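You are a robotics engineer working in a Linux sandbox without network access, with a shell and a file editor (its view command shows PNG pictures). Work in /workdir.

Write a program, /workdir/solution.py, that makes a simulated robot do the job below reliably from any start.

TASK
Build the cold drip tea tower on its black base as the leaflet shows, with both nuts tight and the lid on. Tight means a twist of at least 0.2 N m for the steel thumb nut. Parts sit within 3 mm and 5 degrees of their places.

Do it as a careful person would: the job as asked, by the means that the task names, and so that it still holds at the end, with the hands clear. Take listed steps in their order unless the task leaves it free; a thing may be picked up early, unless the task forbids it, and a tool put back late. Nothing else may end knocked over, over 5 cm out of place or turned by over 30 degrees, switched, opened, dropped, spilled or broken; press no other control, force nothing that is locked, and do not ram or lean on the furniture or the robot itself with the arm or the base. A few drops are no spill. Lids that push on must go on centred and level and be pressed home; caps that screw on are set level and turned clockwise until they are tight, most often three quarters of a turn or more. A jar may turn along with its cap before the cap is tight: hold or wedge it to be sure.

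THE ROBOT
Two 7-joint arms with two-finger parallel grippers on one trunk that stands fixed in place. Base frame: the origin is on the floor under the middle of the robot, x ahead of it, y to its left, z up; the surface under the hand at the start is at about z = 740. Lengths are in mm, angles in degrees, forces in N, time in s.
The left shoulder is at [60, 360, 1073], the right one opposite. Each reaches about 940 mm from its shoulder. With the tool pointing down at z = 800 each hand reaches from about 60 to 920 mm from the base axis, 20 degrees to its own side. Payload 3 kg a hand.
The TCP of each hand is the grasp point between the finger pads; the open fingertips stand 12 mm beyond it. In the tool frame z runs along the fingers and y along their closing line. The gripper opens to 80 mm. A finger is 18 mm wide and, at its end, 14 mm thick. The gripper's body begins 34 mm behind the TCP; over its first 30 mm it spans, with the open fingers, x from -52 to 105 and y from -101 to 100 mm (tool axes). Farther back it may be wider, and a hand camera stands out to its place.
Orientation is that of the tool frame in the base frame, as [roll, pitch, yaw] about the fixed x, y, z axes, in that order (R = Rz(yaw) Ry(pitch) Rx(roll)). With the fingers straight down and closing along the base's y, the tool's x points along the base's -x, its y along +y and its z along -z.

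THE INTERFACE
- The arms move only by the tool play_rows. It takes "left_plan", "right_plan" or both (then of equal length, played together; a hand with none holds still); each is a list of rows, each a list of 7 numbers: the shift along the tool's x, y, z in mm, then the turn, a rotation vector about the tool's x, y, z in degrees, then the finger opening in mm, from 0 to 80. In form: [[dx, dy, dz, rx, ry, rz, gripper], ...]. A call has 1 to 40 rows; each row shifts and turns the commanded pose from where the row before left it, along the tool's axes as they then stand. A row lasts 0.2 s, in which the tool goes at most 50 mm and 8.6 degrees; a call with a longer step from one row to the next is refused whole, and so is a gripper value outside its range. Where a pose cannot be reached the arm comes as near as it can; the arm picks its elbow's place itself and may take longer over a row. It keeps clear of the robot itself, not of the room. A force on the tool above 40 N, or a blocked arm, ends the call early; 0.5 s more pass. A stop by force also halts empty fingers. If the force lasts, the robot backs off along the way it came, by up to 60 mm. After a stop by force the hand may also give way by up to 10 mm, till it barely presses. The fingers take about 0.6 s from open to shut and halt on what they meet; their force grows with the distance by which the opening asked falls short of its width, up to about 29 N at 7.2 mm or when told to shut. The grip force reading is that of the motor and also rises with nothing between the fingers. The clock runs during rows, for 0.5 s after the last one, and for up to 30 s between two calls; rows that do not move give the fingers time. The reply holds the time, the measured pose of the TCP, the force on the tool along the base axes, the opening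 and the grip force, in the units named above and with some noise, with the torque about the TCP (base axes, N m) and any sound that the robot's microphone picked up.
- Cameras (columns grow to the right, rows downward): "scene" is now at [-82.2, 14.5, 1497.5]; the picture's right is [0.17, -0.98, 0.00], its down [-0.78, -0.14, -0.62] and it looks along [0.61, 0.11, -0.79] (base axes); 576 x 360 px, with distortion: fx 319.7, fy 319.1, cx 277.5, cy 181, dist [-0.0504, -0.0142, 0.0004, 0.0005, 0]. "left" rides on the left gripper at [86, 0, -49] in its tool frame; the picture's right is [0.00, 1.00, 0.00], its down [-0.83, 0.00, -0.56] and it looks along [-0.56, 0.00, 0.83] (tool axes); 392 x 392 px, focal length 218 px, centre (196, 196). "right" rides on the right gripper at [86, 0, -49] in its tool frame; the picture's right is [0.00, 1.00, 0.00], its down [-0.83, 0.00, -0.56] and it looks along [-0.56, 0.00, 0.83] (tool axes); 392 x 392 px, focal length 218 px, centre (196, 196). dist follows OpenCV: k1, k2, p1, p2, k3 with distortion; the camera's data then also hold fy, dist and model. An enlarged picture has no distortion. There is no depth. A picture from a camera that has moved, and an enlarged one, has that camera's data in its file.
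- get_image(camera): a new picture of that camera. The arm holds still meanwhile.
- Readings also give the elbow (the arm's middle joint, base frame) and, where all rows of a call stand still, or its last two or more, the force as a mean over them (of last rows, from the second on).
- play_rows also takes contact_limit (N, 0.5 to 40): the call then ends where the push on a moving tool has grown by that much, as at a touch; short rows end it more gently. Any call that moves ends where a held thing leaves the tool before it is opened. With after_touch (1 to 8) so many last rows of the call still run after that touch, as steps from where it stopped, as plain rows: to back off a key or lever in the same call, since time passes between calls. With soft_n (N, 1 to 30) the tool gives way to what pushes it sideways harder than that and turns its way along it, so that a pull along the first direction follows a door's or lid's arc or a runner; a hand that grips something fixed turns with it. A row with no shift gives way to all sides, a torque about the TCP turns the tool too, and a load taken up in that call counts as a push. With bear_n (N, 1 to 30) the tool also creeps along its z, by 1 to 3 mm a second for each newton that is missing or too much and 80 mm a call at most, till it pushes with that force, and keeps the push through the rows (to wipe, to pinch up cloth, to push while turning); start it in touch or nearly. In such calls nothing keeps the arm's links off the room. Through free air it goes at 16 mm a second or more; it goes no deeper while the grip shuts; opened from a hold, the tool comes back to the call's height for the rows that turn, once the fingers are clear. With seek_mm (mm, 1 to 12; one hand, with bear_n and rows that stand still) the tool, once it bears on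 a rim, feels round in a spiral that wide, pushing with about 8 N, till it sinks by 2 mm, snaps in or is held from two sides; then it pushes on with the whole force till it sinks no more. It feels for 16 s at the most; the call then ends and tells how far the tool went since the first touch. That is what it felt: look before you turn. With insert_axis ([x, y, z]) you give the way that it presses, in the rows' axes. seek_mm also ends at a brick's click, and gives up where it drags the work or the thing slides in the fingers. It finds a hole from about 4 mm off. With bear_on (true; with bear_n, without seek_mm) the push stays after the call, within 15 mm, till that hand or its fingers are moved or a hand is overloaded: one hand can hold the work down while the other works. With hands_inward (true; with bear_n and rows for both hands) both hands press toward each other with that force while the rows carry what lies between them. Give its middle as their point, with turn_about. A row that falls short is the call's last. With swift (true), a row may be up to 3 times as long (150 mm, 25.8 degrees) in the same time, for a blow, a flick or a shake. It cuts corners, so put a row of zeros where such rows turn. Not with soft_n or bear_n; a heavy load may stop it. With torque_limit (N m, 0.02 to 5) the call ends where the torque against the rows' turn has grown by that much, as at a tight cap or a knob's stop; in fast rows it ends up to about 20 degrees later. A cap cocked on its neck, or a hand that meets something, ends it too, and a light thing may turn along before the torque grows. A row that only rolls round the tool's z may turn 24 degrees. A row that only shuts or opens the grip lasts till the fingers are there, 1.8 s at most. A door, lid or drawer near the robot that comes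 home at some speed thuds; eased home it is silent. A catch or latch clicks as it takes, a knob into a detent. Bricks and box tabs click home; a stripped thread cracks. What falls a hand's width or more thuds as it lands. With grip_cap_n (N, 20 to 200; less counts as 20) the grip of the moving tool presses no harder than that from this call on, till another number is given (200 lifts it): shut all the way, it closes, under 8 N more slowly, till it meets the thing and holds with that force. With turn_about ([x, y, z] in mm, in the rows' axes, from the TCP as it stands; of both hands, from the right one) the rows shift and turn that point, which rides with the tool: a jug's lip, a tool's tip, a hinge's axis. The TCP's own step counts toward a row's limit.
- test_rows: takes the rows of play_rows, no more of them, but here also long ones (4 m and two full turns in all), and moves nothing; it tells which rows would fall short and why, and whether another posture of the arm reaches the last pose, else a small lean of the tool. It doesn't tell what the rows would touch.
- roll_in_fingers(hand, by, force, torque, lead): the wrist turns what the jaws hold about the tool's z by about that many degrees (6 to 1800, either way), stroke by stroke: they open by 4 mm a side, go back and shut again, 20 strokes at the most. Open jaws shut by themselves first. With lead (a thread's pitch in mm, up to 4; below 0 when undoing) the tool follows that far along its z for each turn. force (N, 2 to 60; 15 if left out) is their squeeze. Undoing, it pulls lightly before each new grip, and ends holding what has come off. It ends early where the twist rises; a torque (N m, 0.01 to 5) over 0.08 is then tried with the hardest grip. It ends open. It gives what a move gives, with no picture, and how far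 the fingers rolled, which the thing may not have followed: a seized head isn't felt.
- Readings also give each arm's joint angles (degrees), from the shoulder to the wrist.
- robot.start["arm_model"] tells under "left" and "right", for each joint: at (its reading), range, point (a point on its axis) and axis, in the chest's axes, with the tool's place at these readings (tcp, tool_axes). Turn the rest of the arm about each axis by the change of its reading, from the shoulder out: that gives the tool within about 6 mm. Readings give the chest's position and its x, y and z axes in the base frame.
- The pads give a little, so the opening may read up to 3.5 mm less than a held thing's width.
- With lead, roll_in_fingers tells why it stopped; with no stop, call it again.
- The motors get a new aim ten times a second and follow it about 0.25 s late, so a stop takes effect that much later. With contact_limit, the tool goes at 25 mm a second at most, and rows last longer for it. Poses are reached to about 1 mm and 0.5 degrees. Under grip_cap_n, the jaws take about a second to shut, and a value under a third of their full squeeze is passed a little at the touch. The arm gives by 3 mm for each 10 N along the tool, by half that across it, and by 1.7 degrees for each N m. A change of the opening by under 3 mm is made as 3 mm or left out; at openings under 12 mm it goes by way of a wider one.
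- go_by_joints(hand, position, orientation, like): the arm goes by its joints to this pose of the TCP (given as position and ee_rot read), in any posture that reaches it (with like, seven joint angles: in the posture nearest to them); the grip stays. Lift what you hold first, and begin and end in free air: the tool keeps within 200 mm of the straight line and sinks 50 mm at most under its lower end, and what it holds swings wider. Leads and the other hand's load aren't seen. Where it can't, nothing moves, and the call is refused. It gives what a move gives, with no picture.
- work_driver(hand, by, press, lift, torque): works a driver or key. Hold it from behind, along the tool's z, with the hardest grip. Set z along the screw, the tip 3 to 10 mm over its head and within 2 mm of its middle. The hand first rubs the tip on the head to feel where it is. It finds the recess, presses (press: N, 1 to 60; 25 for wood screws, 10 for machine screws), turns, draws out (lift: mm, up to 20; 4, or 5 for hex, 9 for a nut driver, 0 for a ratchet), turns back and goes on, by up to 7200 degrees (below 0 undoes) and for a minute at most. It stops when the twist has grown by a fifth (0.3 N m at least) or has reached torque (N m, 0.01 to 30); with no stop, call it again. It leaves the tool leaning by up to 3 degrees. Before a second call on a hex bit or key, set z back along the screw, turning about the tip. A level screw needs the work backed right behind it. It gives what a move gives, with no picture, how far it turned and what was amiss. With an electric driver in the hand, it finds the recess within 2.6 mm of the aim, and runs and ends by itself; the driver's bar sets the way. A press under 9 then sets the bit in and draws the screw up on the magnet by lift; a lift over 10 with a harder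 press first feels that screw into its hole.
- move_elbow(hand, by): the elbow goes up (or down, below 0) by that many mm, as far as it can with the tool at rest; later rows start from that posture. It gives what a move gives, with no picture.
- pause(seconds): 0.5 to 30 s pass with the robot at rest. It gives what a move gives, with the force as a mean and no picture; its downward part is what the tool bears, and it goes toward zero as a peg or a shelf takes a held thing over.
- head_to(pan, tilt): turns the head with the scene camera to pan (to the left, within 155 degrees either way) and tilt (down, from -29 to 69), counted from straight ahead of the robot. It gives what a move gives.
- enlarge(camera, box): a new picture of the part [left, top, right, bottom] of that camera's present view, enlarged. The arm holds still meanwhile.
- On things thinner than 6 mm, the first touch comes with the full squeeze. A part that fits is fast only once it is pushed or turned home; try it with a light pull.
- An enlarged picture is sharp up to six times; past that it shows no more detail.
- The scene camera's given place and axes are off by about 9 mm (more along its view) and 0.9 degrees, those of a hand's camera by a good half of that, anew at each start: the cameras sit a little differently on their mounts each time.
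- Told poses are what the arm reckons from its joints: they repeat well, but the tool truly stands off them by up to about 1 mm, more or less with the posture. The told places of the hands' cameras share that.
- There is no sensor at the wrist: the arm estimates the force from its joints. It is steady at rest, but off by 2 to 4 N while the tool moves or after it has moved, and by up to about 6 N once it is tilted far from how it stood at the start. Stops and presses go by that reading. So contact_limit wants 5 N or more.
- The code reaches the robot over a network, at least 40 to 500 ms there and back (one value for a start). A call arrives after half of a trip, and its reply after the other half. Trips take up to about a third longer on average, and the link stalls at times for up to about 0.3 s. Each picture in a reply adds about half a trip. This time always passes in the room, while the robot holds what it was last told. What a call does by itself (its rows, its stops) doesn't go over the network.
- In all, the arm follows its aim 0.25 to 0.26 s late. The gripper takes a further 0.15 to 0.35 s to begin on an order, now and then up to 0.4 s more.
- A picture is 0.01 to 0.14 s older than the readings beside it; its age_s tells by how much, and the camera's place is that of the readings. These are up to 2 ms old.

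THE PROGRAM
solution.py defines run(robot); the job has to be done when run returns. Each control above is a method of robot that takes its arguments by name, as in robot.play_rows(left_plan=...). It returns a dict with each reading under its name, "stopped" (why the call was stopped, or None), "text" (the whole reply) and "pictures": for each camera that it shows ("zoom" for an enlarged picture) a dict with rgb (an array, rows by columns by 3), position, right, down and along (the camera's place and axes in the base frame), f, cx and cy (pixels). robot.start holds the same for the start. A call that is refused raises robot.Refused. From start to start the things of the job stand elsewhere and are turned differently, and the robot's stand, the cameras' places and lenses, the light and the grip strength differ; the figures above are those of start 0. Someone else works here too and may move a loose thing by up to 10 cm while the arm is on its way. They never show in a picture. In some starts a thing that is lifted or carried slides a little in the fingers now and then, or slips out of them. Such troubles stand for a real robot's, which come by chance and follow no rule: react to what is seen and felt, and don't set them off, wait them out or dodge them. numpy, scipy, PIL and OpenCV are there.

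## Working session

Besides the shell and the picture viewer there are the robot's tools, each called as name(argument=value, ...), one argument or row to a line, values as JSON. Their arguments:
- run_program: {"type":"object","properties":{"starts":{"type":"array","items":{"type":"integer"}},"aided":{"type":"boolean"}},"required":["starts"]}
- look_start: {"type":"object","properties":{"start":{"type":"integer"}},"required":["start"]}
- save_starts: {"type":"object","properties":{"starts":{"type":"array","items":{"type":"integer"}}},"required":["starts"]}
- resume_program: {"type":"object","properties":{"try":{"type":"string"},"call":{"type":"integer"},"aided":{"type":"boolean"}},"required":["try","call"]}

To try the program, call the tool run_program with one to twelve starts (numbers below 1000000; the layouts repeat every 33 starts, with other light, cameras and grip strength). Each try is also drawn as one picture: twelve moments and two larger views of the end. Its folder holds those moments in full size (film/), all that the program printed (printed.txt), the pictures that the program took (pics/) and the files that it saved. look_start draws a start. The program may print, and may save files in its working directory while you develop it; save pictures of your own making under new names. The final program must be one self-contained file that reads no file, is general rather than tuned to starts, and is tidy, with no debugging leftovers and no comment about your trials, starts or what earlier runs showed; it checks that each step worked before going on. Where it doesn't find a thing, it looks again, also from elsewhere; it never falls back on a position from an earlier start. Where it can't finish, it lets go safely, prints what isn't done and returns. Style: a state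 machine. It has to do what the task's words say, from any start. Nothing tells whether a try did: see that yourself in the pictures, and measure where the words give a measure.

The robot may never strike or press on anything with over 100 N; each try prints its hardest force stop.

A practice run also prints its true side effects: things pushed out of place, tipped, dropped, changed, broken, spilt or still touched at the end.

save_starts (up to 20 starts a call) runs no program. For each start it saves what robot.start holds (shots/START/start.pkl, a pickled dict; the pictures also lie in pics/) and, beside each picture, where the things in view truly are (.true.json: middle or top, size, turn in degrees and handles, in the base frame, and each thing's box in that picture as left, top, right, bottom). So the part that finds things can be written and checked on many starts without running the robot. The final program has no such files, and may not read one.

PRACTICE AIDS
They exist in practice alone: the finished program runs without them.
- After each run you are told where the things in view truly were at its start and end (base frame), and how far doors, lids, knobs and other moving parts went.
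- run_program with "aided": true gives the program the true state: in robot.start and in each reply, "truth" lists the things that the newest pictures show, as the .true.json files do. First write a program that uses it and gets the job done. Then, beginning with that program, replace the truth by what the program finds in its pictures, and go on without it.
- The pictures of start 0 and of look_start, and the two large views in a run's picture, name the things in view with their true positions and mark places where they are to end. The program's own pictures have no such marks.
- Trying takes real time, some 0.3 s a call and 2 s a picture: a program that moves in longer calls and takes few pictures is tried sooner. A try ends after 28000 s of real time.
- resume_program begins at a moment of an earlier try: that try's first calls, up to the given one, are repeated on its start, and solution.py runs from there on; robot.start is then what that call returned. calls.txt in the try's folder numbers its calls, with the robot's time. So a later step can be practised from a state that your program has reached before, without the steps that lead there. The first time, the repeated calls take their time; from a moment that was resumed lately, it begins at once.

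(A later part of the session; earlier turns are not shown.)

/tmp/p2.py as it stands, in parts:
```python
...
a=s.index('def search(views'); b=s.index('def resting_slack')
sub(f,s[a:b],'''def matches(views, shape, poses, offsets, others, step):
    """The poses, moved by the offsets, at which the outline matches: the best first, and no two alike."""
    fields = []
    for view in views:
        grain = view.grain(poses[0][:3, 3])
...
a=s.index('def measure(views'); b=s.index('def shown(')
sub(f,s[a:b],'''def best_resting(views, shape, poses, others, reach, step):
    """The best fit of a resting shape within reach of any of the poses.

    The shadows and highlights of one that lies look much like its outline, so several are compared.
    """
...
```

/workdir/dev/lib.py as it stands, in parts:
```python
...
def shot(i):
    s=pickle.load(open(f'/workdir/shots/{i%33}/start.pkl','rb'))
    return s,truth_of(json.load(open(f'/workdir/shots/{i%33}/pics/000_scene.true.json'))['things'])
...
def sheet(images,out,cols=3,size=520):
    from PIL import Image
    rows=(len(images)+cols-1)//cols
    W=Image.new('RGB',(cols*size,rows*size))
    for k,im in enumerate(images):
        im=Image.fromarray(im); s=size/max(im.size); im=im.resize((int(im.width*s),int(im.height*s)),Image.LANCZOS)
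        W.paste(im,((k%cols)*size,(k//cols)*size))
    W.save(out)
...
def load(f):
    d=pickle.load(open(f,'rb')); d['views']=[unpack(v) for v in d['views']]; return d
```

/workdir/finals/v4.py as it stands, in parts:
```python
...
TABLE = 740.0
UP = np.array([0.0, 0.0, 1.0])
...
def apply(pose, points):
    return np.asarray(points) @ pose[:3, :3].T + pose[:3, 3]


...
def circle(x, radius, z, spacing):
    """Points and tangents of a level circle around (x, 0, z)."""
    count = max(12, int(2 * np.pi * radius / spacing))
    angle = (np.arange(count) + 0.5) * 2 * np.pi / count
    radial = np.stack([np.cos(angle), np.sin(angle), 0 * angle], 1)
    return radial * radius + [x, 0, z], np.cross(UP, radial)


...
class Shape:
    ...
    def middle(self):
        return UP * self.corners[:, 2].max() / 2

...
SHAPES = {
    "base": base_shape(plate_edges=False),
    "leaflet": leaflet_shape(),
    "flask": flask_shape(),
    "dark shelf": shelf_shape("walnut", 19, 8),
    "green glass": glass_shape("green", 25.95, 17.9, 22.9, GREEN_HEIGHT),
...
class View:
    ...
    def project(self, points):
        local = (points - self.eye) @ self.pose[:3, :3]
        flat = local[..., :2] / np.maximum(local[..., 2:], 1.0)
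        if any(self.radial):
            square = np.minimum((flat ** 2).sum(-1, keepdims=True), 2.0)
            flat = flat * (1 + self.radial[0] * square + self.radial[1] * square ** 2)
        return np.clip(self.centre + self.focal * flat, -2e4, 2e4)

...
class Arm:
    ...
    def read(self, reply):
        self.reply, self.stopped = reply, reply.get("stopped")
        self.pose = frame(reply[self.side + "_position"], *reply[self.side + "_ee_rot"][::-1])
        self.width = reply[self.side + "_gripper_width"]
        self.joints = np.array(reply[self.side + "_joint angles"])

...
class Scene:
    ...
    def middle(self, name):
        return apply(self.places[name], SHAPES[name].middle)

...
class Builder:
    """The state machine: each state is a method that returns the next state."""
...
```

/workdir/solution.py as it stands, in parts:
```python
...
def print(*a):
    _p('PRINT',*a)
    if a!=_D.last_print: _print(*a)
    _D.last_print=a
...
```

```bash
cd /workdir && cat dev/hooks.py && cat dev/lib.py && cat build.py && cat dev/dry.py && grep -v -E "go_by_joints|rows" runs/045_start138/log.txt | head -60
```

```text
# ============================ development hooks (not part of the final program) ================
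import pickle as _pickle, time as _time, traceback as _tb, os as _os
from PIL import Image as _Image
np.set_printoptions(precision=2, suppress=True, linewidth=220)
_NAMES={'tea tower base':'base','amber tea flask':'flask','green leaf glass':'green glass','blue water glass':'blue glass','dark lower shelf':'dark shelf','pale upper shelf':'pale shelf','leaf sieve':'sieve','wooden tower lid':'lid','steel thumb nut':'nut','tea tower leaflet':'leaflet'}
class _D: last_print=None; state=''; t=0; calls=0; pics=0; builder=None; log=[]; truth=[]; n=0; last=None
_LOG=open('log.txt','w'); _print=print
def _p(*a): _print(f'[{_D.t:6.1f} c{_D.calls}]',*a,file=_LOG,flush=True)
def print(*a):
    _p('PRINT',*a)
    if a!=_D.last_print: _print(*a)
    _D.last_print=a
class _Robot:
    def __init__(s,r): s._r=r; s.start=r.start; s.Refused=r.Refused
    def __getattr__(s,k):
        f=getattr(s._r,k)
        def g(**kw):
            try: res=f(**kw)
            except s._r.Refused as e:
                _p('REFUSED',k,e,{a:np.round(b,1) for a,b in kw.items() if a in('position','orientation','like')}); raise
            _D.calls+=1; _D.t=res.get('t',_D.t)
            if k in('get_image','enlarge'):
                _D.pics+=1
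                if 'truth' in res: _D.truth=res['truth']
                return res
            _D.last=res
            side=kw.get('hand') or ('left' if 'left_plan' in kw else 'right')
            extra=[l for l in res['text'].split('\n') if l and not l.startswith(('stopped','t:','left_','right_','chest','head','left joints','right joints','truth'))]
            if k!='head_to' and (VERBOSE or extra or res['stopped']):
                rows=kw.get(side+'_plan')
                _p('   ',k if not rows else f'rows{len(rows)}',side[0],res[side+'_position'],res[side+'_ee_rot'],'F',res[side+'_wrist_force'],'M',res[side+'_moment'],'w',res[side+'_gripper_width'],'j',[int(round(j)) for j in res[side+'_joint angles']],(res['stopped'] or '').replace('the force on the tool changed by as much as was asked','TOUCH').split('; the commanded')[0],[e for e in extra if e not in _D.log] or '')
                _D.log=[e for e in extra if 'so far' in e]
            return res
        return g
def _pose(p): return f'{p[:3,3]} yaw {bearing(p[:3,0]):.2f} lean {lean(p):.2f}'
def _overlay(view,bodies,others,tag):
    im=cv2.resize(view.rgb,None,fx=2,fy=2,interpolation=cv2.INTER_CUBIC).copy()
    for b in bodies:
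        pts,_=view.outline(b,others)
        for u,v in view.project(pts)*2: cv2.circle(im,(int(u*8-4),int(v*8-4)),6,(255,0,255),-1,cv2.LINE_AA,3)
    _D.n+=1; _Image.fromarray(im).save(f'o{_D.n:03d}_{tag.replace(" ","_")}.jpg',quality=85)
def _name(shape): return next((n for n,s in SHAPES.items() if s is shape),'base' if isinstance(shape,Tower) else '?')
def _pack(v): return dict(rgb=v.rgb,told=v.told,focal=v.focal,centre=v.centre,nominal=v.nominal,mount=v.camera.mount,tints=list(v.camera.tints),tool=getattr(v,'tool',None),width=getattr(v,'width',80))
def _dump(kind,**kw):
    for k in ('views',):
        kw[k]=[_pack(v) for v in kw[k]]
    kw['places']=dict(_D.builder.scene.places); kw['built']=list(_D.builder.scene.built); kw['truth']=_D.truth
    _pickle.dump(kw,open(f'd{_D.n:03d}_{kind}.pkl','wb'))
def _true(name,pose):
    c=[t for t in _D.truth if _NAMES.get(t['name']) and _NAMES[t['name']] in name]
    if not c: return ''
    mid=apply(pose,[0,0,SHAPES[name].corners[:,2].max()/2])
    t=min(c,key=lambda t:length(np.array(t['centre'])-mid))
    return f"| truth-est {np.array(t['centre'])-mid} yaw {t['yaw']} tilt {t.get('tilt')}"
def _wrap(owner,name,after):
    f=getattr(owner,name) if not isinstance(owner,dict) else owner[name]
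    def g(*a,**k):
        r=f(*a,**k); after(r,*a,**k); return r
    if isinstance(owner,dict): owner[name]=g
    else: setattr(owner,name,g)
_G=globals()
def _a_look(r,arm,*a,**k): r.width=arm.width
_wrap(Arm,'look',_a_look)
def _a_held(r,view,load):
    n=_name(load.shape); d=r.pose@inverse(load.pose)
    _p('  held',n,f'q {r.quality:.2f} foot {r.pose[:3,3]} moved {r.pose[:3,3]-load.pose[:3,3]} turn {rotation_vector(d[:3,:3])}',_true(n,view.tool@r.pose))
    _overlay(view,[Body(load.shape,view.tool@r.pose)],[],'held_'+n); _dump('held',views=[view],name=n,prior=load.pose,fit=tuple(r))
_wrap(_G,'measure_held',_a_held)
_accept=Scene.accept
def _acc(s,name,views,fits,held=()):
    old=s.places.get(name); shape,others=s.target(name); before=dict(s.places)
    r=_accept(s,name,views,fits,held)
    if not fits: _p('  accept',name,'no fits'); return r
    best=max(fits,key=lambda f:f.quality); pose=s.places[name] if r and name not in s.built else best.pose
    caller=__import__('sys')._getframe(1).f_code.co_name
    if caller!='confirm' or name==(_D.builder.steps[0].part if _D.builder.steps else '') or name=='base' or not r or apart(old,pose)[0]>2:
        _p('  accept',caller,name,r,'q',np.array(sorted([f.quality for f in fits])[::-1][:4]),f'col {colour_match(views,Body(shape,best.pose),[*others,*held]):.2f}',_pose(pose),'moved',pose[:3,3]-old[:3,3] if old is not None else '',_true(name,pose))
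        v=(clearest(views,Body(shape,pose),others,1) or views)[0]
        _overlay(v,[Body(shape,pose)],[*others,*held],caller+'_'+name)
        if len(views)==1: _dump('measure',views=views,name=name,prior=old,fit=tuple(best),before=before,held=[(_name(o.shape),o.pose) for o in held])
    return r
Scene.accept=_acc
_adjust=Scene.adjust
def _adj(s,name,views,held):
    old=s.places[name]; r=_adjust(s,name,views,held); new=s.places[name]
    _p('  adjust',name,r,_pose(new),'moved',new[:3,3]-old[:3,3],_true(name,new)); _overlay(views[0],[s.body(name)],s.bodies(name)+held,'adjust_'+name)
    return r
Scene.adjust=_adj
def _a_table(r,s,views):
    _D.n+=1; _dump('survey',views=views)
    if 'leaflet' in s.places: _p('  leaflet',_pose(s.places['leaflet']),_true('leaflet',s.places['leaflet']))
_wrap(Scene,'find_table',_a_table)
def _a_cal(r,camera,sightings,base): _p('  calibrate',len(sightings),_pose(r[0]),f'miss {r[1]:.2f}',camera.mount[:3,3],rotation_vector(camera.mount[:3,:3]))
_wrap(_G,'calibrate',_a_cal)
def _a_sight(r,view,*a):
    if r[0].quality<0.75: _p('  sight_base q',round(r[0].quality,2)); _overlay(view,[Body(SHAPES['base'],r[0].pose)],[],'sight')
_wrap(_G,'sight_base',_a_sight)
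def _a_stroke(r,pl,arm,step,held):
    _p('  stroke',arm.side,f'excess {pl.excess(pl.scene.middle(step.rakes)):.0f}',r.way and f'way {r.way} push {bearing(r.push):.0f} merit {r.merit:.0f} start {r.start[:3,3]} tilt {180-lean(r.start):.0f}')
_wrap(Planner,'stroke',_a_stroke)
def _a_clutter(r,s,views,around):
    _D.n+=1; _dump('clutter',views=views,clutter=s.clutter)
_wrap(Scene,'find_clutter',_a_clutter)
def _a_choose(r,pl,step):
    if not r[0]: return
    pick=r[0]; j,ease=pick.arm.chain.solve(pick.pose[None]); gaps=pick.arm.chain.gaps(j,pl.cloud(pick.arm,step.part),pick.grip.opening)
    _p('  choose',step.part,pick.arm.side,'direct' if r[1] else 'RELAY',f'w {pick.grip.width:.0f} tilt {180-lean(pick.pose):.0f} gap {gaps[0]:.0f} ease {ease[0]:.0f}',pick.pose[:3,3],f'part lean {lean(pl.scene.places[step.part]):.0f}')
_wrap(Planner,'choose',_a_choose)
def _where(b):
    if not b.arm.load or b.step.support not in b.scene.places: return ''
    rel=inverse(b.scene.seat(b.step))@b.arm.held.pose
    return f"foot {b.foot_height():.1f} (entry {b.step.entry} seat {b.step.seat}) off {rel[:2,3]} lean {lean(rel):.1f} yaw {wrapped(bearing(rel[:3,0]),180):.1f}"
def _a_steer(r,arm,goal,point=(0,0,0),*a,**k): _p('  steer err',apply(goal,point)-apply(arm.pose,point),rotation_vector(goal[:3,:3]@arm.pose[:3,:3].T))
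_wrap(Arm,'steer',_a_steer)
def _a_lower(r,arm,*a,**k): _p('  lower','TOUCH' if r else 'free',_where(_D.builder) if _D.state in('align','insert','settle') else '')
_wrap(Arm,'lower',_a_lower)
def _a_feel(r,arm): _p('  FEEL_IN',_where(_D.builder),arm.stopped)
_wrap(Arm,'feel_in',_a_feel)
def _a_intower(r,s,step,views):
    if r:
        p=s.places[step.part]; _p('  in tower',step.part,'off place',p[:3,3]-s.place(step),f'lean {lean(p):.1f}')
_wrap(Scene,'find_in_tower',_a_intower)
def _a_route(r,arm,goal,cloud,floor): _p('  route',arm.side,len(r),'top',round(max(p[2,3] for p,_ in r)))
if VERBOSE: _wrap(Arm,'route',_a_route)
_rng=np.random.default_rng()
if DROP and DROP[0].startswith('rand'): DROP=list(_rng.choice(['flask','dark','green','sieve','pale','first','second','blue','lid'],int(DROP[0][4:]),replace=False,p=np.array([3,1,3,3,1,2,2,3,3])/21))
def _drop(b):
    "practice: lets the part slip, as the robot's own troubles do"
    arm=b.arm; key=b.step.part.split()[0]
    if key in DROP and arm.load:
        DROP.remove(key); tilt=_rng.uniform(-DROP_TILT,DROP_TILT)
        arm.glide(shifted(arm.aim@frame(pitch=tilt),_rng.uniform(0,60)*UP),30)
        print('INJECTED DROP',key,f'tilt {tilt:.0f}')
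        w=arm.opening; row=lambda o:[0,0,0,0,0,0,o]
        b.robot.play_rows(**{arm.side+'_plan':[row(min(80,w+30))]*3}); b.robot.play_rows(**{arm.side+'_plan':[row(w)]*3})
def _a_lift(r,b):
    if r in(State.CARRY,State.SET_DOWN): _drop(b)
_wrap(Builder,'lift',_a_lift)
def _state(name):
    f=getattr(Builder,name)
    def g(b):
        _D.state=name; _p('STATE',name,b.steps[0].part if b.steps else '',f'cpu {_time.process_time():.0f} pics {_D.pics}')
        if name in('carry','insert','tighten','choose','release','recover','survey','grasp','set_down','check','scout','rake'): _save(b,name)
        if (name,b.steps[0].part if b.steps else '')==STOP_AT: raise SystemExit
        return f(b)
    setattr(Builder,name,g)
def _save(b,state):
    d=dict(state=state,errand=b.errand and tuple(b.errand),clutter=b.scene.clutter,places=b.scene.places,built=b.scene.built,table=b.scene.table,steps=[tuple(s) for s in b.steps],direct=b.direct,tight=b.tight,count=dict(b.count),disturbed=b.scene.disturbed,arm=b.arm and b.arm.side,
      pick=b.pick and (tuple(b.pick.grip),b.pick.pose,b.pick.lift),
      arms=[dict(aim=a.aim,opening=a.opening,load=a.load and (_name(a.load.shape),a.load.pose),mount=a.camera.mount,offsets=a.camera.offsets,tints=a.camera.tints) for a in b.arms])
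    _pickle.dump(d,open(f's{_D.calls:04d}_{state}.pkl','wb'))
def _restore(b,d):
    b.scene.places,b.scene.built,b.scene.table=d['places'],d['built'],d['table']
    b.steps=[s for s in STEPS if s.part in [t[0] for t in d['steps']]]; b.direct,b.tight,b.count,b.scene.disturbed=d['direct'],d['tight'],Counter(d['count']),d['disturbed']
    b.errand=d.get('errand') and Step(*d['errand']); b.scene.clutter=d.get('clutter')
    for a,e in zip(b.arms,d['arms']):
        a.aim,a.opening=e['aim'],e['opening']; a.load=e['load'] and Body(SHAPES[e['load'][0]],e['load'][1])
        a.camera.mount,a.camera.offsets,a.camera.tints=e['mount'],[o if isinstance(o,tuple) else (o[:3],o[3:],np.zeros((3,3))) for o in e['offsets']],e['tints']
        if a.side==d['arm']: b.arm=a
    if d['pick']: b.pick=Pick(b.arm,Grip(*d['pick'][0]),d['pick'][1],d['pick'][2],0)
    return State(d['state'])
for _s in State:
    if _s is not State.DONE: _state(_s.value)
def run(robot):
    r=_Robot(robot)
    if RESUME:
        d=_pickle.loads(RESUME); st=dict(d['start']); st.update({k:v for k,v in robot.start.items() if k!='arm_model'})
        if 'left_position' not in robot.start: st.update(r.pause(seconds=0.5))
        r.start=st
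    b=_D.builder=Builder(r)
    try:
        if RESUME:
            first=_restore(b,d); b.park=lambda: first
        if 'experiment' in _G: experiment(b)
        else: b.run()
    except SystemExit: pass
    except Exception: _tb.print_exc(file=__import__('sys').stdout)
    _p('END',f'cpu {_time.process_time():.0f} pics {_D.pics}'); _print(f'calls {_D.calls} pics {_D.pics} t {_D.t:.0f} cpu {_time.process_time():.0f}')
import pickle,json,time,sys,glob,os
_src=''.join(open(f).read()+'\n' for f in sorted(glob.glob('/workdir/src/*.py')))
open('/tmp/_lib_src.py','w').write(_src)
exec(compile(_src,'/tmp/_lib_src.py','exec'))
np.set_printoptions(precision=2,suppress=True,linewidth=200)
NAMES={'tea tower base':'base','amber tea flask':'flask','green leaf glass':'green glass','blue water glass':'blue glass','dark lower shelf':'dark shelf','pale upper shelf':'pale shelf','leaf sieve':'sieve','wooden tower lid':'lid','steel thumb nut':'first nut','tea tower leaflet':'leaflet'}
def truth_of(things):
    T={}
    for t in things:
        n=NAMES.get(t['name'])
        if n is None: continue
        if n in T: n='second nut'
        T[n]=frame([*t['centre'][:2],t['centre'][2]-t['size'][2]/2],t['yaw'])
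    return T
def shot(i):
    s=pickle.load(open(f'/workdir/shots/{i%33}/start.pkl','rb'))
    return s,truth_of(json.load(open(f'/workdir/shots/{i%33}/pics/000_scene.true.json'))['things'])
def overlay(view, bodies, others=(), scale=2, colours=((255,0,255),(0,255,255),(255,255,0),(255,0,0))):
    im=cv2.resize(view.rgb,None,fx=scale,fy=scale,interpolation=cv2.INTER_CUBIC).copy()
    for k,b in enumerate(bodies):
        pts,_=view.outline(b,[o for o in list(others)+list(bodies) if o is not b])
        for u,v in view.project(pts)*scale:
            cv2.circle(im,(int(u*8-4),int(v*8-4)),6,colours[k%len(colours)],-1,cv2.LINE_AA,3)
    return im
def sheet(images,out,cols=3,size=520):
    from PIL import Image
    rows=(len(images)+cols-1)//cols
    W=Image.new('RGB',(cols*size,rows*size))
    for k,im in enumerate(images):
        im=Image.fromarray(im); s=size/max(im.size); im=im.resize((int(im.width*s),int(im.height*s)),Image.LANCZOS)
        W.paste(im,((k%cols)*size,(k//cols)*size))
    W.save(out)
def topview(places,extra=(),title=''):
    im=np.full((700,700,3),255,np.uint8)
    def px(p): return np.stack([350-(p[...,1]-50)*0.7,700-(p[...,0]-100)*0.7],-1)
    for n,p in places.items():
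        for h in SHAPES[n].hulls:
            cv2.polylines(im,[cv2.convexHull(px(apply(p,h)).astype(np.int32))],True,(0,0,0),1)
        cv2.putText(im,n,tuple(px(p[:3,3]).astype(int).tolist()),0,0.45,(200,0,0),1)
    for b in extra:
        for h in b.shape.hulls:
            cv2.polylines(im,[cv2.convexHull(px(apply(b.pose,h)).astype(np.int32))],True,(0,0,255),1)
    for y in (360,-360): cv2.circle(im,tuple(px(np.array([60,y])).astype(int).tolist()),int(800*0.7),(0,160,0),1)
    cv2.putText(im,title,(5,20),0,0.7,(0,0,0),2)
    return im
def unpack(d):
    cam=Camera(); cam.mount=d['mount']; cam.tints=list(d['tints'])
    t=d['told']; v=View(dict(rgb=d['rgb'],right=t[:3,0],down=t[:3,1],along=t[:3,2],position=t[:3,3],f=d['focal'][0],cx=d['centre'][0],cy=d['centre'][1]),cam)
    v.nominal=d['nominal']; v.pose=v.nominal@cam.mount; v.eye=v.pose[:3,3]; v.tool=d['tool']
    v.riders=[Body(s,inverse(CAMERA_MOUNT)) for s in (HOUSING,finger_shape(round(d['width'])))]
    return v
def load(f):
    d=pickle.load(open(f,'rb')); d['views']=[unpack(v) for v in d['views']]; return d
"""python3 build.py [final] [quiet] [stop=state:part] [resume=runs/NNN_startS/sXXXX_state.pkl] [exp=file]"""
import sys,glob,pickle,re
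opt=dict((a.split('=',1)+[1])[:2] for a in sys.argv[1:])
src='\n\n'.join(open(f).read().strip('\n')+'\n' for f in sorted(glob.glob('/workdir/src/*.py')))
if 'final' not in opt:
    res=None
    if 'resume' in opt:
        d=pickle.load(open(opt['resume'],'rb')); n=int(re.search(r'start(\d+)',opt['resume']).group(1))
        s=pickle.load(open(f'/workdir/shots/{n%33}/start.pkl','rb')); s.pop('pictures'); d['start']=s; res=pickle.dumps(d)
    src+=f"\nVERBOSE={'quiet' not in opt}\nSTOP_AT={tuple(opt['stop'].replace('+',' ').split(':')) if 'stop' in opt else None}\nRESUME={res!r}\n"
    src+=f"DROP={opt['drop'].split(',') if 'drop' in opt else []}\nDROP_TILT={opt.get('tilt',20)}\n"
    src+=open('/workdir/dev/hooks.py').read()
    if 'exp' in opt: src+=open(opt['exp']).read()
open('/workdir/solution.py','w').write(src); compile(src,'solution.py','exec'); print(len(src.split('\n')),'lines')
"""dry.py all | fallen N [part] : kinematic dry run, vision replaced by the truth"""
exec(open('/workdir/dev/lib.py').read())
import io,contextlib
class Refused(Exception): pass
class Fake:
    Refused=Refused
    def __init__(s,start):
        s.start=start; s.r={k:v for k,v in start.items() if k not in('pictures',)}; s.calls=0; s.notes=[]; s.swings=0
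        s.pose={a:frame(start[a+'_position'],*start[a+'_ee_rot'][::-1]) for a in('left','right')}
    def reply(s,side,joints,stopped=None):
        p=s.pose[side]; s.calls+=1
        s.r[side+'_position']=p[:3,3].copy(); s.r[side+'_ee_rot']=Rotation.from_matrix(p[:3,:3]).as_euler('xyz',degrees=True)
        s.r[side+'_joint angles']=joints; s.r['stopped']=stopped
        return dict(s.r)
    def arm(s,side): return s.b.arms[side=='right']
    def play_rows(s,left_plan=None,right_plan=None,**k):
        side='left' if left_plan else 'right'; rows=left_plan or right_plan; arm=s.arm(side); ps=[]
        for r in rows:
            if length(np.array(r[:3]))>50 or length(np.array(r[3:6]))>8.6: raise Refused(str(r))
            s.pose[side]=s.pose[side]@motion(np.array(r[:6])); ps.append(s.pose[side])
        j,e=arm.chain.solve(np.array(ps))
        if e.min()<-3: s.notes.append(f'{s.state}:{s.b.steps[0].part} ease {e.min():.0f}')
        w=rows[-1][6]; pk=s.b.pick
        if pk and pk.arm is arm and (arm.load or s.state=='grasp') : w=max(w,pk.grip.width-1.5)
        s.r[side+'_gripper_width']=w
        if s.b.steps and 'base' in s.b.scene.places:
            st=s.b.step; g=arm.chain.gaps(j[::3],s.b.planner.cloud_at_seat(arm,st) if st.rim and st.support in s.b.scene.places else s.b.planner.cloud(arm,st.part),w).min()
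            if g<1.5: s.notes.append(f'{s.state}:{st.part} gap {g:.1f}')
        return s.reply(side,j[-1])
    def go_by_joints(s,hand,position,orientation,like):
        s.pose[hand]=frame(position,*orientation[::-1]); s.swings+=1; return s.reply(hand,np.array(like))
    def roll_in_fingers(s,hand,**k):
        s.r[hand+'_gripper_width']=37; return s.reply(hand,s.r[hand+'_joint angles'],'torque asked for')
Arm.look=lambda *a,**k:None
for n in('locate','confirm','adjust','find_in_tower'): setattr(Scene,n,lambda *a,**k:True)
Scene.find_in_tower=lambda s,st,v:st.part in s.places
Scene.review=lambda *a:[]; Scene.inspect=lambda *a:True; Builder.sight_part=lambda *a:True; Builder.load_in=lambda b,v:b.arm.held
Builder.measure_load=lambda b,v:b.arm.held
def _cal(b):
    for arm in b.arms:
        vs=b.planner.views_of_base(arm)
        if len(vs)<5: b.robot.notes.append(f'{arm.side} {len(vs)} views')
        for p in vs: b.travel(arm,p)
    return State.SURVEY
def _survey(b):
    if len(b.scene.places)>1: return State.FINISH
    for x,y,z,yaw,tilt in VIEWPOINTS:
        for arm in b.arms[::-1]: b.travel(arm,tool_pose((x,y*arm.outwards,z),-yaw*arm.outwards,tilt))
        b.scene.places=dict(b.T)
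    return State.CHOOSE
def _base(b): b.scene.places['base']=b.T['base']; return State.CALIBRATE
Builder.calibrate=_cal; Builder.survey=_survey; Builder.find_base=_base
for st in State:
    if st is not State.DONE:
        def w(name):
            f=getattr(Builder,name)
            def g(b):
                b.robot.state=name; r=f(b)
                if name=='approach': b.robot.picks.append(f"{b.step.part.replace(' glass','').replace(' shelf','')[:6]}:{b.arm.side[0]}{'' if b.direct else '*'}{b.pick.grip.width:.0f}/{180-lean(b.pick.pose):.0f}/L{lean(b.scene.places[b.step.part]):.0f}")
                return r
            setattr(Builder,name,g)
        w(st.value)
RouteGap=[]
_route=Arm.route
def make(i):
    s,T=shot(i); r=Fake(s); b=r.b=Builder(r); b.T=T; r.picks=[]
    b.scene.table=cv2.convexHull(np.float32([[200,-400],[1100,-400],[1100,440],[200,440]]))
    return r,b,T
def go(r,b,tag):
    t=time.time(); o=io.StringIO()
    with contextlib.redirect_stdout(o): b.run()
    print(tag,f'{time.time()-t:.0f}s c{r.calls} sw{r.swings}',' '.join(p for p in r.picks if '*' in p or 'pale' in p or sys.argv[1]!='all'),sorted(set(r.notes)) or '',o.getvalue().replace('The tower is built.','').replace('\n',' | ')[:260],flush=True)
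if sys.argv[1]=='all':
    for i in (range(33) if len(sys.argv)<3 else eval(sys.argv[2])):
        r,b,T=make(i); go(r,b,i)
elif sys.argv[1]=='fallen':
    for seed in eval(sys.argv[2]):
        rng=np.random.default_rng(seed); i=seed%33; r,b,T=make(i)
        k=rng.choice([0,2,3,5,7,8]) if len(sys.argv)<4 else [s.part for s in STEPS].index(sys.argv[3]); st=STEPS[k]; sh=SHAPES[st.part]
        b.scene.places=dict(T)
        for s in STEPS[:k]: b.scene.places[s.part]=b.scene.seat(s); b.scene.built.append(s.part)
        b.steps=[st]
        while True:
            ang=rng.choice(sh.leans[1:]); p=frame(T[st.part][:3,3]+[*rng.normal(size=2)*30,0],rng.uniform(0,360))@sh.resting(ang)
            if min(o.shape.distance(apply(inverse(o.pose),apply(p,sh.corners))).min() for o in b.scene.bodies(st.part))>3: break
        b.scene.places[st.part]=p
        def park(b=b):
            for a in b.arms: b.robot.go_by_joints(a.side,a.home[:3,3],[180,0,180],a.chain.solve(a.home[None])[0][0]); a.read(dict(b.robot.r)); a.aim=a.pose
            return State.CHOOSE
        b.park=park
        go(r,b,f'{seed} r{min(length((p[:3,3]-a.chain.shoulder)[:2]) for a in b.arms):.0f}')
[   0.0 c0] STATE choose flask cpu 1 pics 0
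[   0.0 c0] STATE scout flask cpu 2 pics 0
[   0.0 c0]   route right 5 top 1220
[ 153.6 c5]   route left 4 top 1220
[ 162.3 c10]   route left 4 top 1220
[ 171.3 c14]   route right 4 top 1220
[ 179.5 c19]   accept inspect flask True q [0.66 0.66 0.47 0.34] col 0.41 [955.85 -43.42 739.53] yaw 0.00 lean 0.00 moved [-0.8   0.11 -0.1 ] 
[ 179.5 c19]   stroke left excess 90 0
[ 179.5 c19]   stroke left excess 90 0
[ 179.5 c19]   stroke left excess 90 0
[ 179.5 c19]   stroke right excess 90 0
[ 179.5 c19]   stroke right excess 90 0
[ 179.5 c19]   stroke right excess 90 0
[ 179.5 c19] PRINT scout, flask: neither hand has room to bring the part where it is needed
[ 179.5 c19] STATE recover flask cpu 8 pics 2
[ 188.6 c22] STATE survey flask cpu 8 pics 2
[ 188.6 c22]   route right 4 top 1230
[ 196.6 c29]   route right 3 top 1230
[ 201.3 c31]   route left 3 top 1230
[ 204.8 c37]   route left 3 top 1230
[ 209.5 c39]   route right 4 top 1220
[ 215.9 c47]   route right 4 top 1220
[ 225.4 c51]   route left 4 top 1220
[ 233.5 c59]   accept confirm base True q [0.75] col 0.85 [446.   106.26 740.  ] yaw 14.07 lean 0.00 moved [-0.12 -0.14  0.  ] 
[ 233.5 c59]   accept find flask True q [0.5  0.49 0.48 0.48] col 0.79 [954.94 -43.51 741.3 ] yaw -0.00 lean 0.01 moved  
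[ 233.5 c59]   leaflet [562.5  323.79 740.69] yaw 5.31 lean 0.02 
[ 233.5 c59] STATE choose flask cpu 34 pics 18
[ 233.5 c59] STATE scout flask cpu 35 pics 18
[ 233.5 c59]   route left 3 top 1120
[ 268.2 c62]   route left 4 top 1220
[ 276.8 c66]   route right 4 top 1220
[ 285.4 c71]   accept inspect flask True q [0.67 0.67 0.44 0.32] col 0.41 [955.4  -43.41 740.29] yaw -0.00 lean 0.00 moved [ 0.46  0.1  -1.01] 
[ 285.4 c71]   stroke left excess 90 0
[ 285.4 c71]   stroke left excess 90 0
[ 285.4 c71]   stroke left excess 90 0
[ 285.4 c71]   stroke right excess 90 0
[ 285.4 c71]   stroke right excess 90 0
[ 285.4 c71]   stroke right excess 90 0
[ 285.4 c71] PRINT scout, flask: neither hand has room to bring the part where it is needed
[ 285.4 c71] STATE recover flask cpu 41 pics 20
[ 294.6 c74] STATE survey flask cpu 41 pics 20
[ 294.6 c74]   route right 4 top 1230
[ 302.6 c81]   route right 3 top 1230
[ 307.3 c83]   route left 3 top 1230
[ 310.6 c89]   route left 3 top 1230
[ 316.8 c91]   route right 4 top 1220
[ 323.4 c99]   route right 4 top 1220
[ 331.5 c103]   route left 4 top 1220
[ 337.9 c111]   accept confirm base True q [0.75] col 0.85 [446.01 106.46 740.  ] yaw 13.88 lean 0.00 moved [0.01 0.2  0.  ] 
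[ 337.9 c111]   accept confirm green glass True q [0.5] col 0.96 [882.44  90.23 740.31] yaw -0.00 lean 0.01 moved [-2.07 -0.19  0.33] 
[ 337.9 c111]   accept find flask True q [0.47 0.46 0.45 0.44] col 0.80 [954.73 -43.64 741.71] yaw -0.00 lean 0.01 moved  
[ 337.9 c111]   leaflet [562.5  323.79 740.69] yaw 5.31 lean 0.02 
[ 337.9 c111] STATE choose flask cpu 65 pics 36
[ 337.9 c111] STATE scout flask cpu 67 pics 36
[ 337.9 c111]   route left 3 top 1121
[ 371.0 c114]   route left 4 top 1220
[ 379.6 c118]   route right 4 top 1220
[ 387.6 c123]   accept inspect flask True q [0.67 0.66 0.46 0.31] col 0.40 [955.66 -43.35 740.42] yaw -0.00 lean 0.01 moved [ 0.93  0.29 -1.28] 
[ 387.6 c123]   stroke left excess 90 0
[ 387.6 c123]   stroke left excess 90 0
```

```bash
cd /workdir && cp finals/v4.py solution.py && cat > dev/t90.py <<'E'
exec(open('/workdir/dev/lib.py').read())
d=load(sys.argv[1]); s,T=shot(int(sys.argv[2]))
class R: start=s
b=Builder(R); sc=b.scene; sc.places=d['places']; sc.built=d['built']; sc.clutter=d['clutter']
name=sys.argv[3]
ims=[]
for v in d['views']:
    im=cv2.resize(v.rgb,None,fx=2,fy=2,interpolation=cv2.INTER_CUBIC).copy()
    c=sc.clutter; c=c[c[:,2]<TABLE+10][:,:3]-8*UP
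    for u,w in v.project(c)*2: cv2.circle(im,(int(u),int(w)),1,(255,0,255),-1)
    ims.append(im)
m=sc.middle(name)
im=np.full((700,700,3),255,np.uint8)
def px(p): return np.stack([350-(p[...,1]-m[1])*1.5,350-(p[...,0]-m[0])*1.5],-1)
for n,p in sc.places.items():
    for h in SHAPES[n].hulls: cv2.polylines(im,[cv2.convexHull(px(apply(p,h)).astype(np.int32))],True,(0,0,0),1)
for u,w in px(sc.clutter[:,:3]): cv2.circle(im,(int(u),int(w)),1,(255,0,255),-1)
ims.append(im)
sheet(ims,'v/a.png',3,620)
print(len(sc.clutter), m)
E
export OMP_NUM_THREADS=1; python3 dev/t90.py runs/045_start138/d002_clutter.pkl 138 flask; cat src/a_geometry.py | sed -n 1,125p
```

```text
772 [955.85 -43.42 772.53]
"""Builds the cold drip tea tower in the order of its leaflet.

The job is a state machine (class Builder).  Parts are found by colour, measured by fitting
their outlines to the hand cameras' pictures, and moved along paths that are checked against a
model of both the arm and the things on the table.  Lengths are in mm, angles in degrees.
"""
import enum
import functools
import itertools
from collections import Counter, namedtuple

import cv2
import numpy as np
from scipy.spatial.transform import Rotation

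TABLE = 740.0
UP = np.array([0.0, 0.0, 1.0])


class Trouble(Exception):
    """A step did not work as it should."""


# ---------------------------------------------------------------------------------------------
# Poses: 4 x 4 matrices
# ---------------------------------------------------------------------------------------------

def rotation(vector):
    return Rotation.from_rotvec(vector, degrees=True).as_matrix()


def rotation_vector(matrix):
    return Rotation.from_matrix(matrix).as_rotvec(degrees=True)


def pose_of(position, axes):
    pose = np.zeros(np.shape(position)[:-1] + (4, 4))
    pose[..., :3, :3], pose[..., :3, 3], pose[..., 3, 3] = axes, position, 1
    return pose


def frame(position=(0, 0, 0), yaw=0.0, pitch=0.0, roll=0.0):
    return pose_of(position, Rotation.from_euler("xyz", [roll, pitch, yaw], degrees=True).as_matrix())


def inverse(pose):
    return pose_of(-pose[:3, :3].T @ pose[:3, 3], pose[:3, :3].T)


def apply(pose, points):
    return np.asarray(points) @ pose[:3, :3].T + pose[:3, 3]


def shifted(pose, offset):
    return pose_of(pose[..., :3, 3] + offset, pose[..., :3, :3])


def motion(six):
    """The pose made of a shift (the first three numbers) and a rotation vector."""
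    return pose_of(six[:3], rotation(six[3:]))


def length(vectors):
    return np.linalg.norm(vectors, axis=-1)


def unit(vectors):
    return vectors / np.maximum(length(vectors), 1e-9)[..., None]


def bearing(vector):
    return float(np.degrees(np.arctan2(vector[1], vector[0])))


def wrapped(angle, period=360.0):
    return (angle + period / 2) % period - period / 2


def lean(pose):
    """The angle between a pose's z axis and the vertical."""
    return float(np.degrees(np.arccos(np.clip(pose[2, 2], -1, 1))))


def apart(first, second):
    """The distance and the angle between two poses."""
    between = inverse(first) @ second
    return float(length(between[:3, 3])), float(length(rotation_vector(between[:3, :3])))


def posture(pose):
    """0 for a thing that stands, 1 for one that lies, 2 for one that is upside down."""
    return int(lean(pose) > 10) + int(lean(pose) > 170)


def turned_by(pose, yaw):
    """The pose turned about the vertical through its origin."""
    return pose_of(pose[:3, 3], rotation(yaw * UP) @ pose[:3, :3])


def span(reach, step):
    count = int(reach / step)
    return np.arange(-count, count + 1) * step


def grid(*axes):
    return np.stack(np.meshgrid(*axes, indexing="ij"), -1).reshape(-1, len(axes)).astype(float)


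POINTING_DOWN = frame(pitch=180)


def tool_pose(position, yaw, tilt=0.0):
    """Fingers down, with the camera looking towards yaw; tilt leans the fingers that way."""
    return frame(position, yaw, -tilt) @ POINTING_DOWN


def way_out(tools):
    """The steepest direction in which each finger stays in its own plane."""
    return unit(UP - tools[..., 2:3, 1] * tools[..., :3, 1])


def backed(tools, way):
    return shifted(tools, np.asarray(way)[..., None] * way_out(tools))
```

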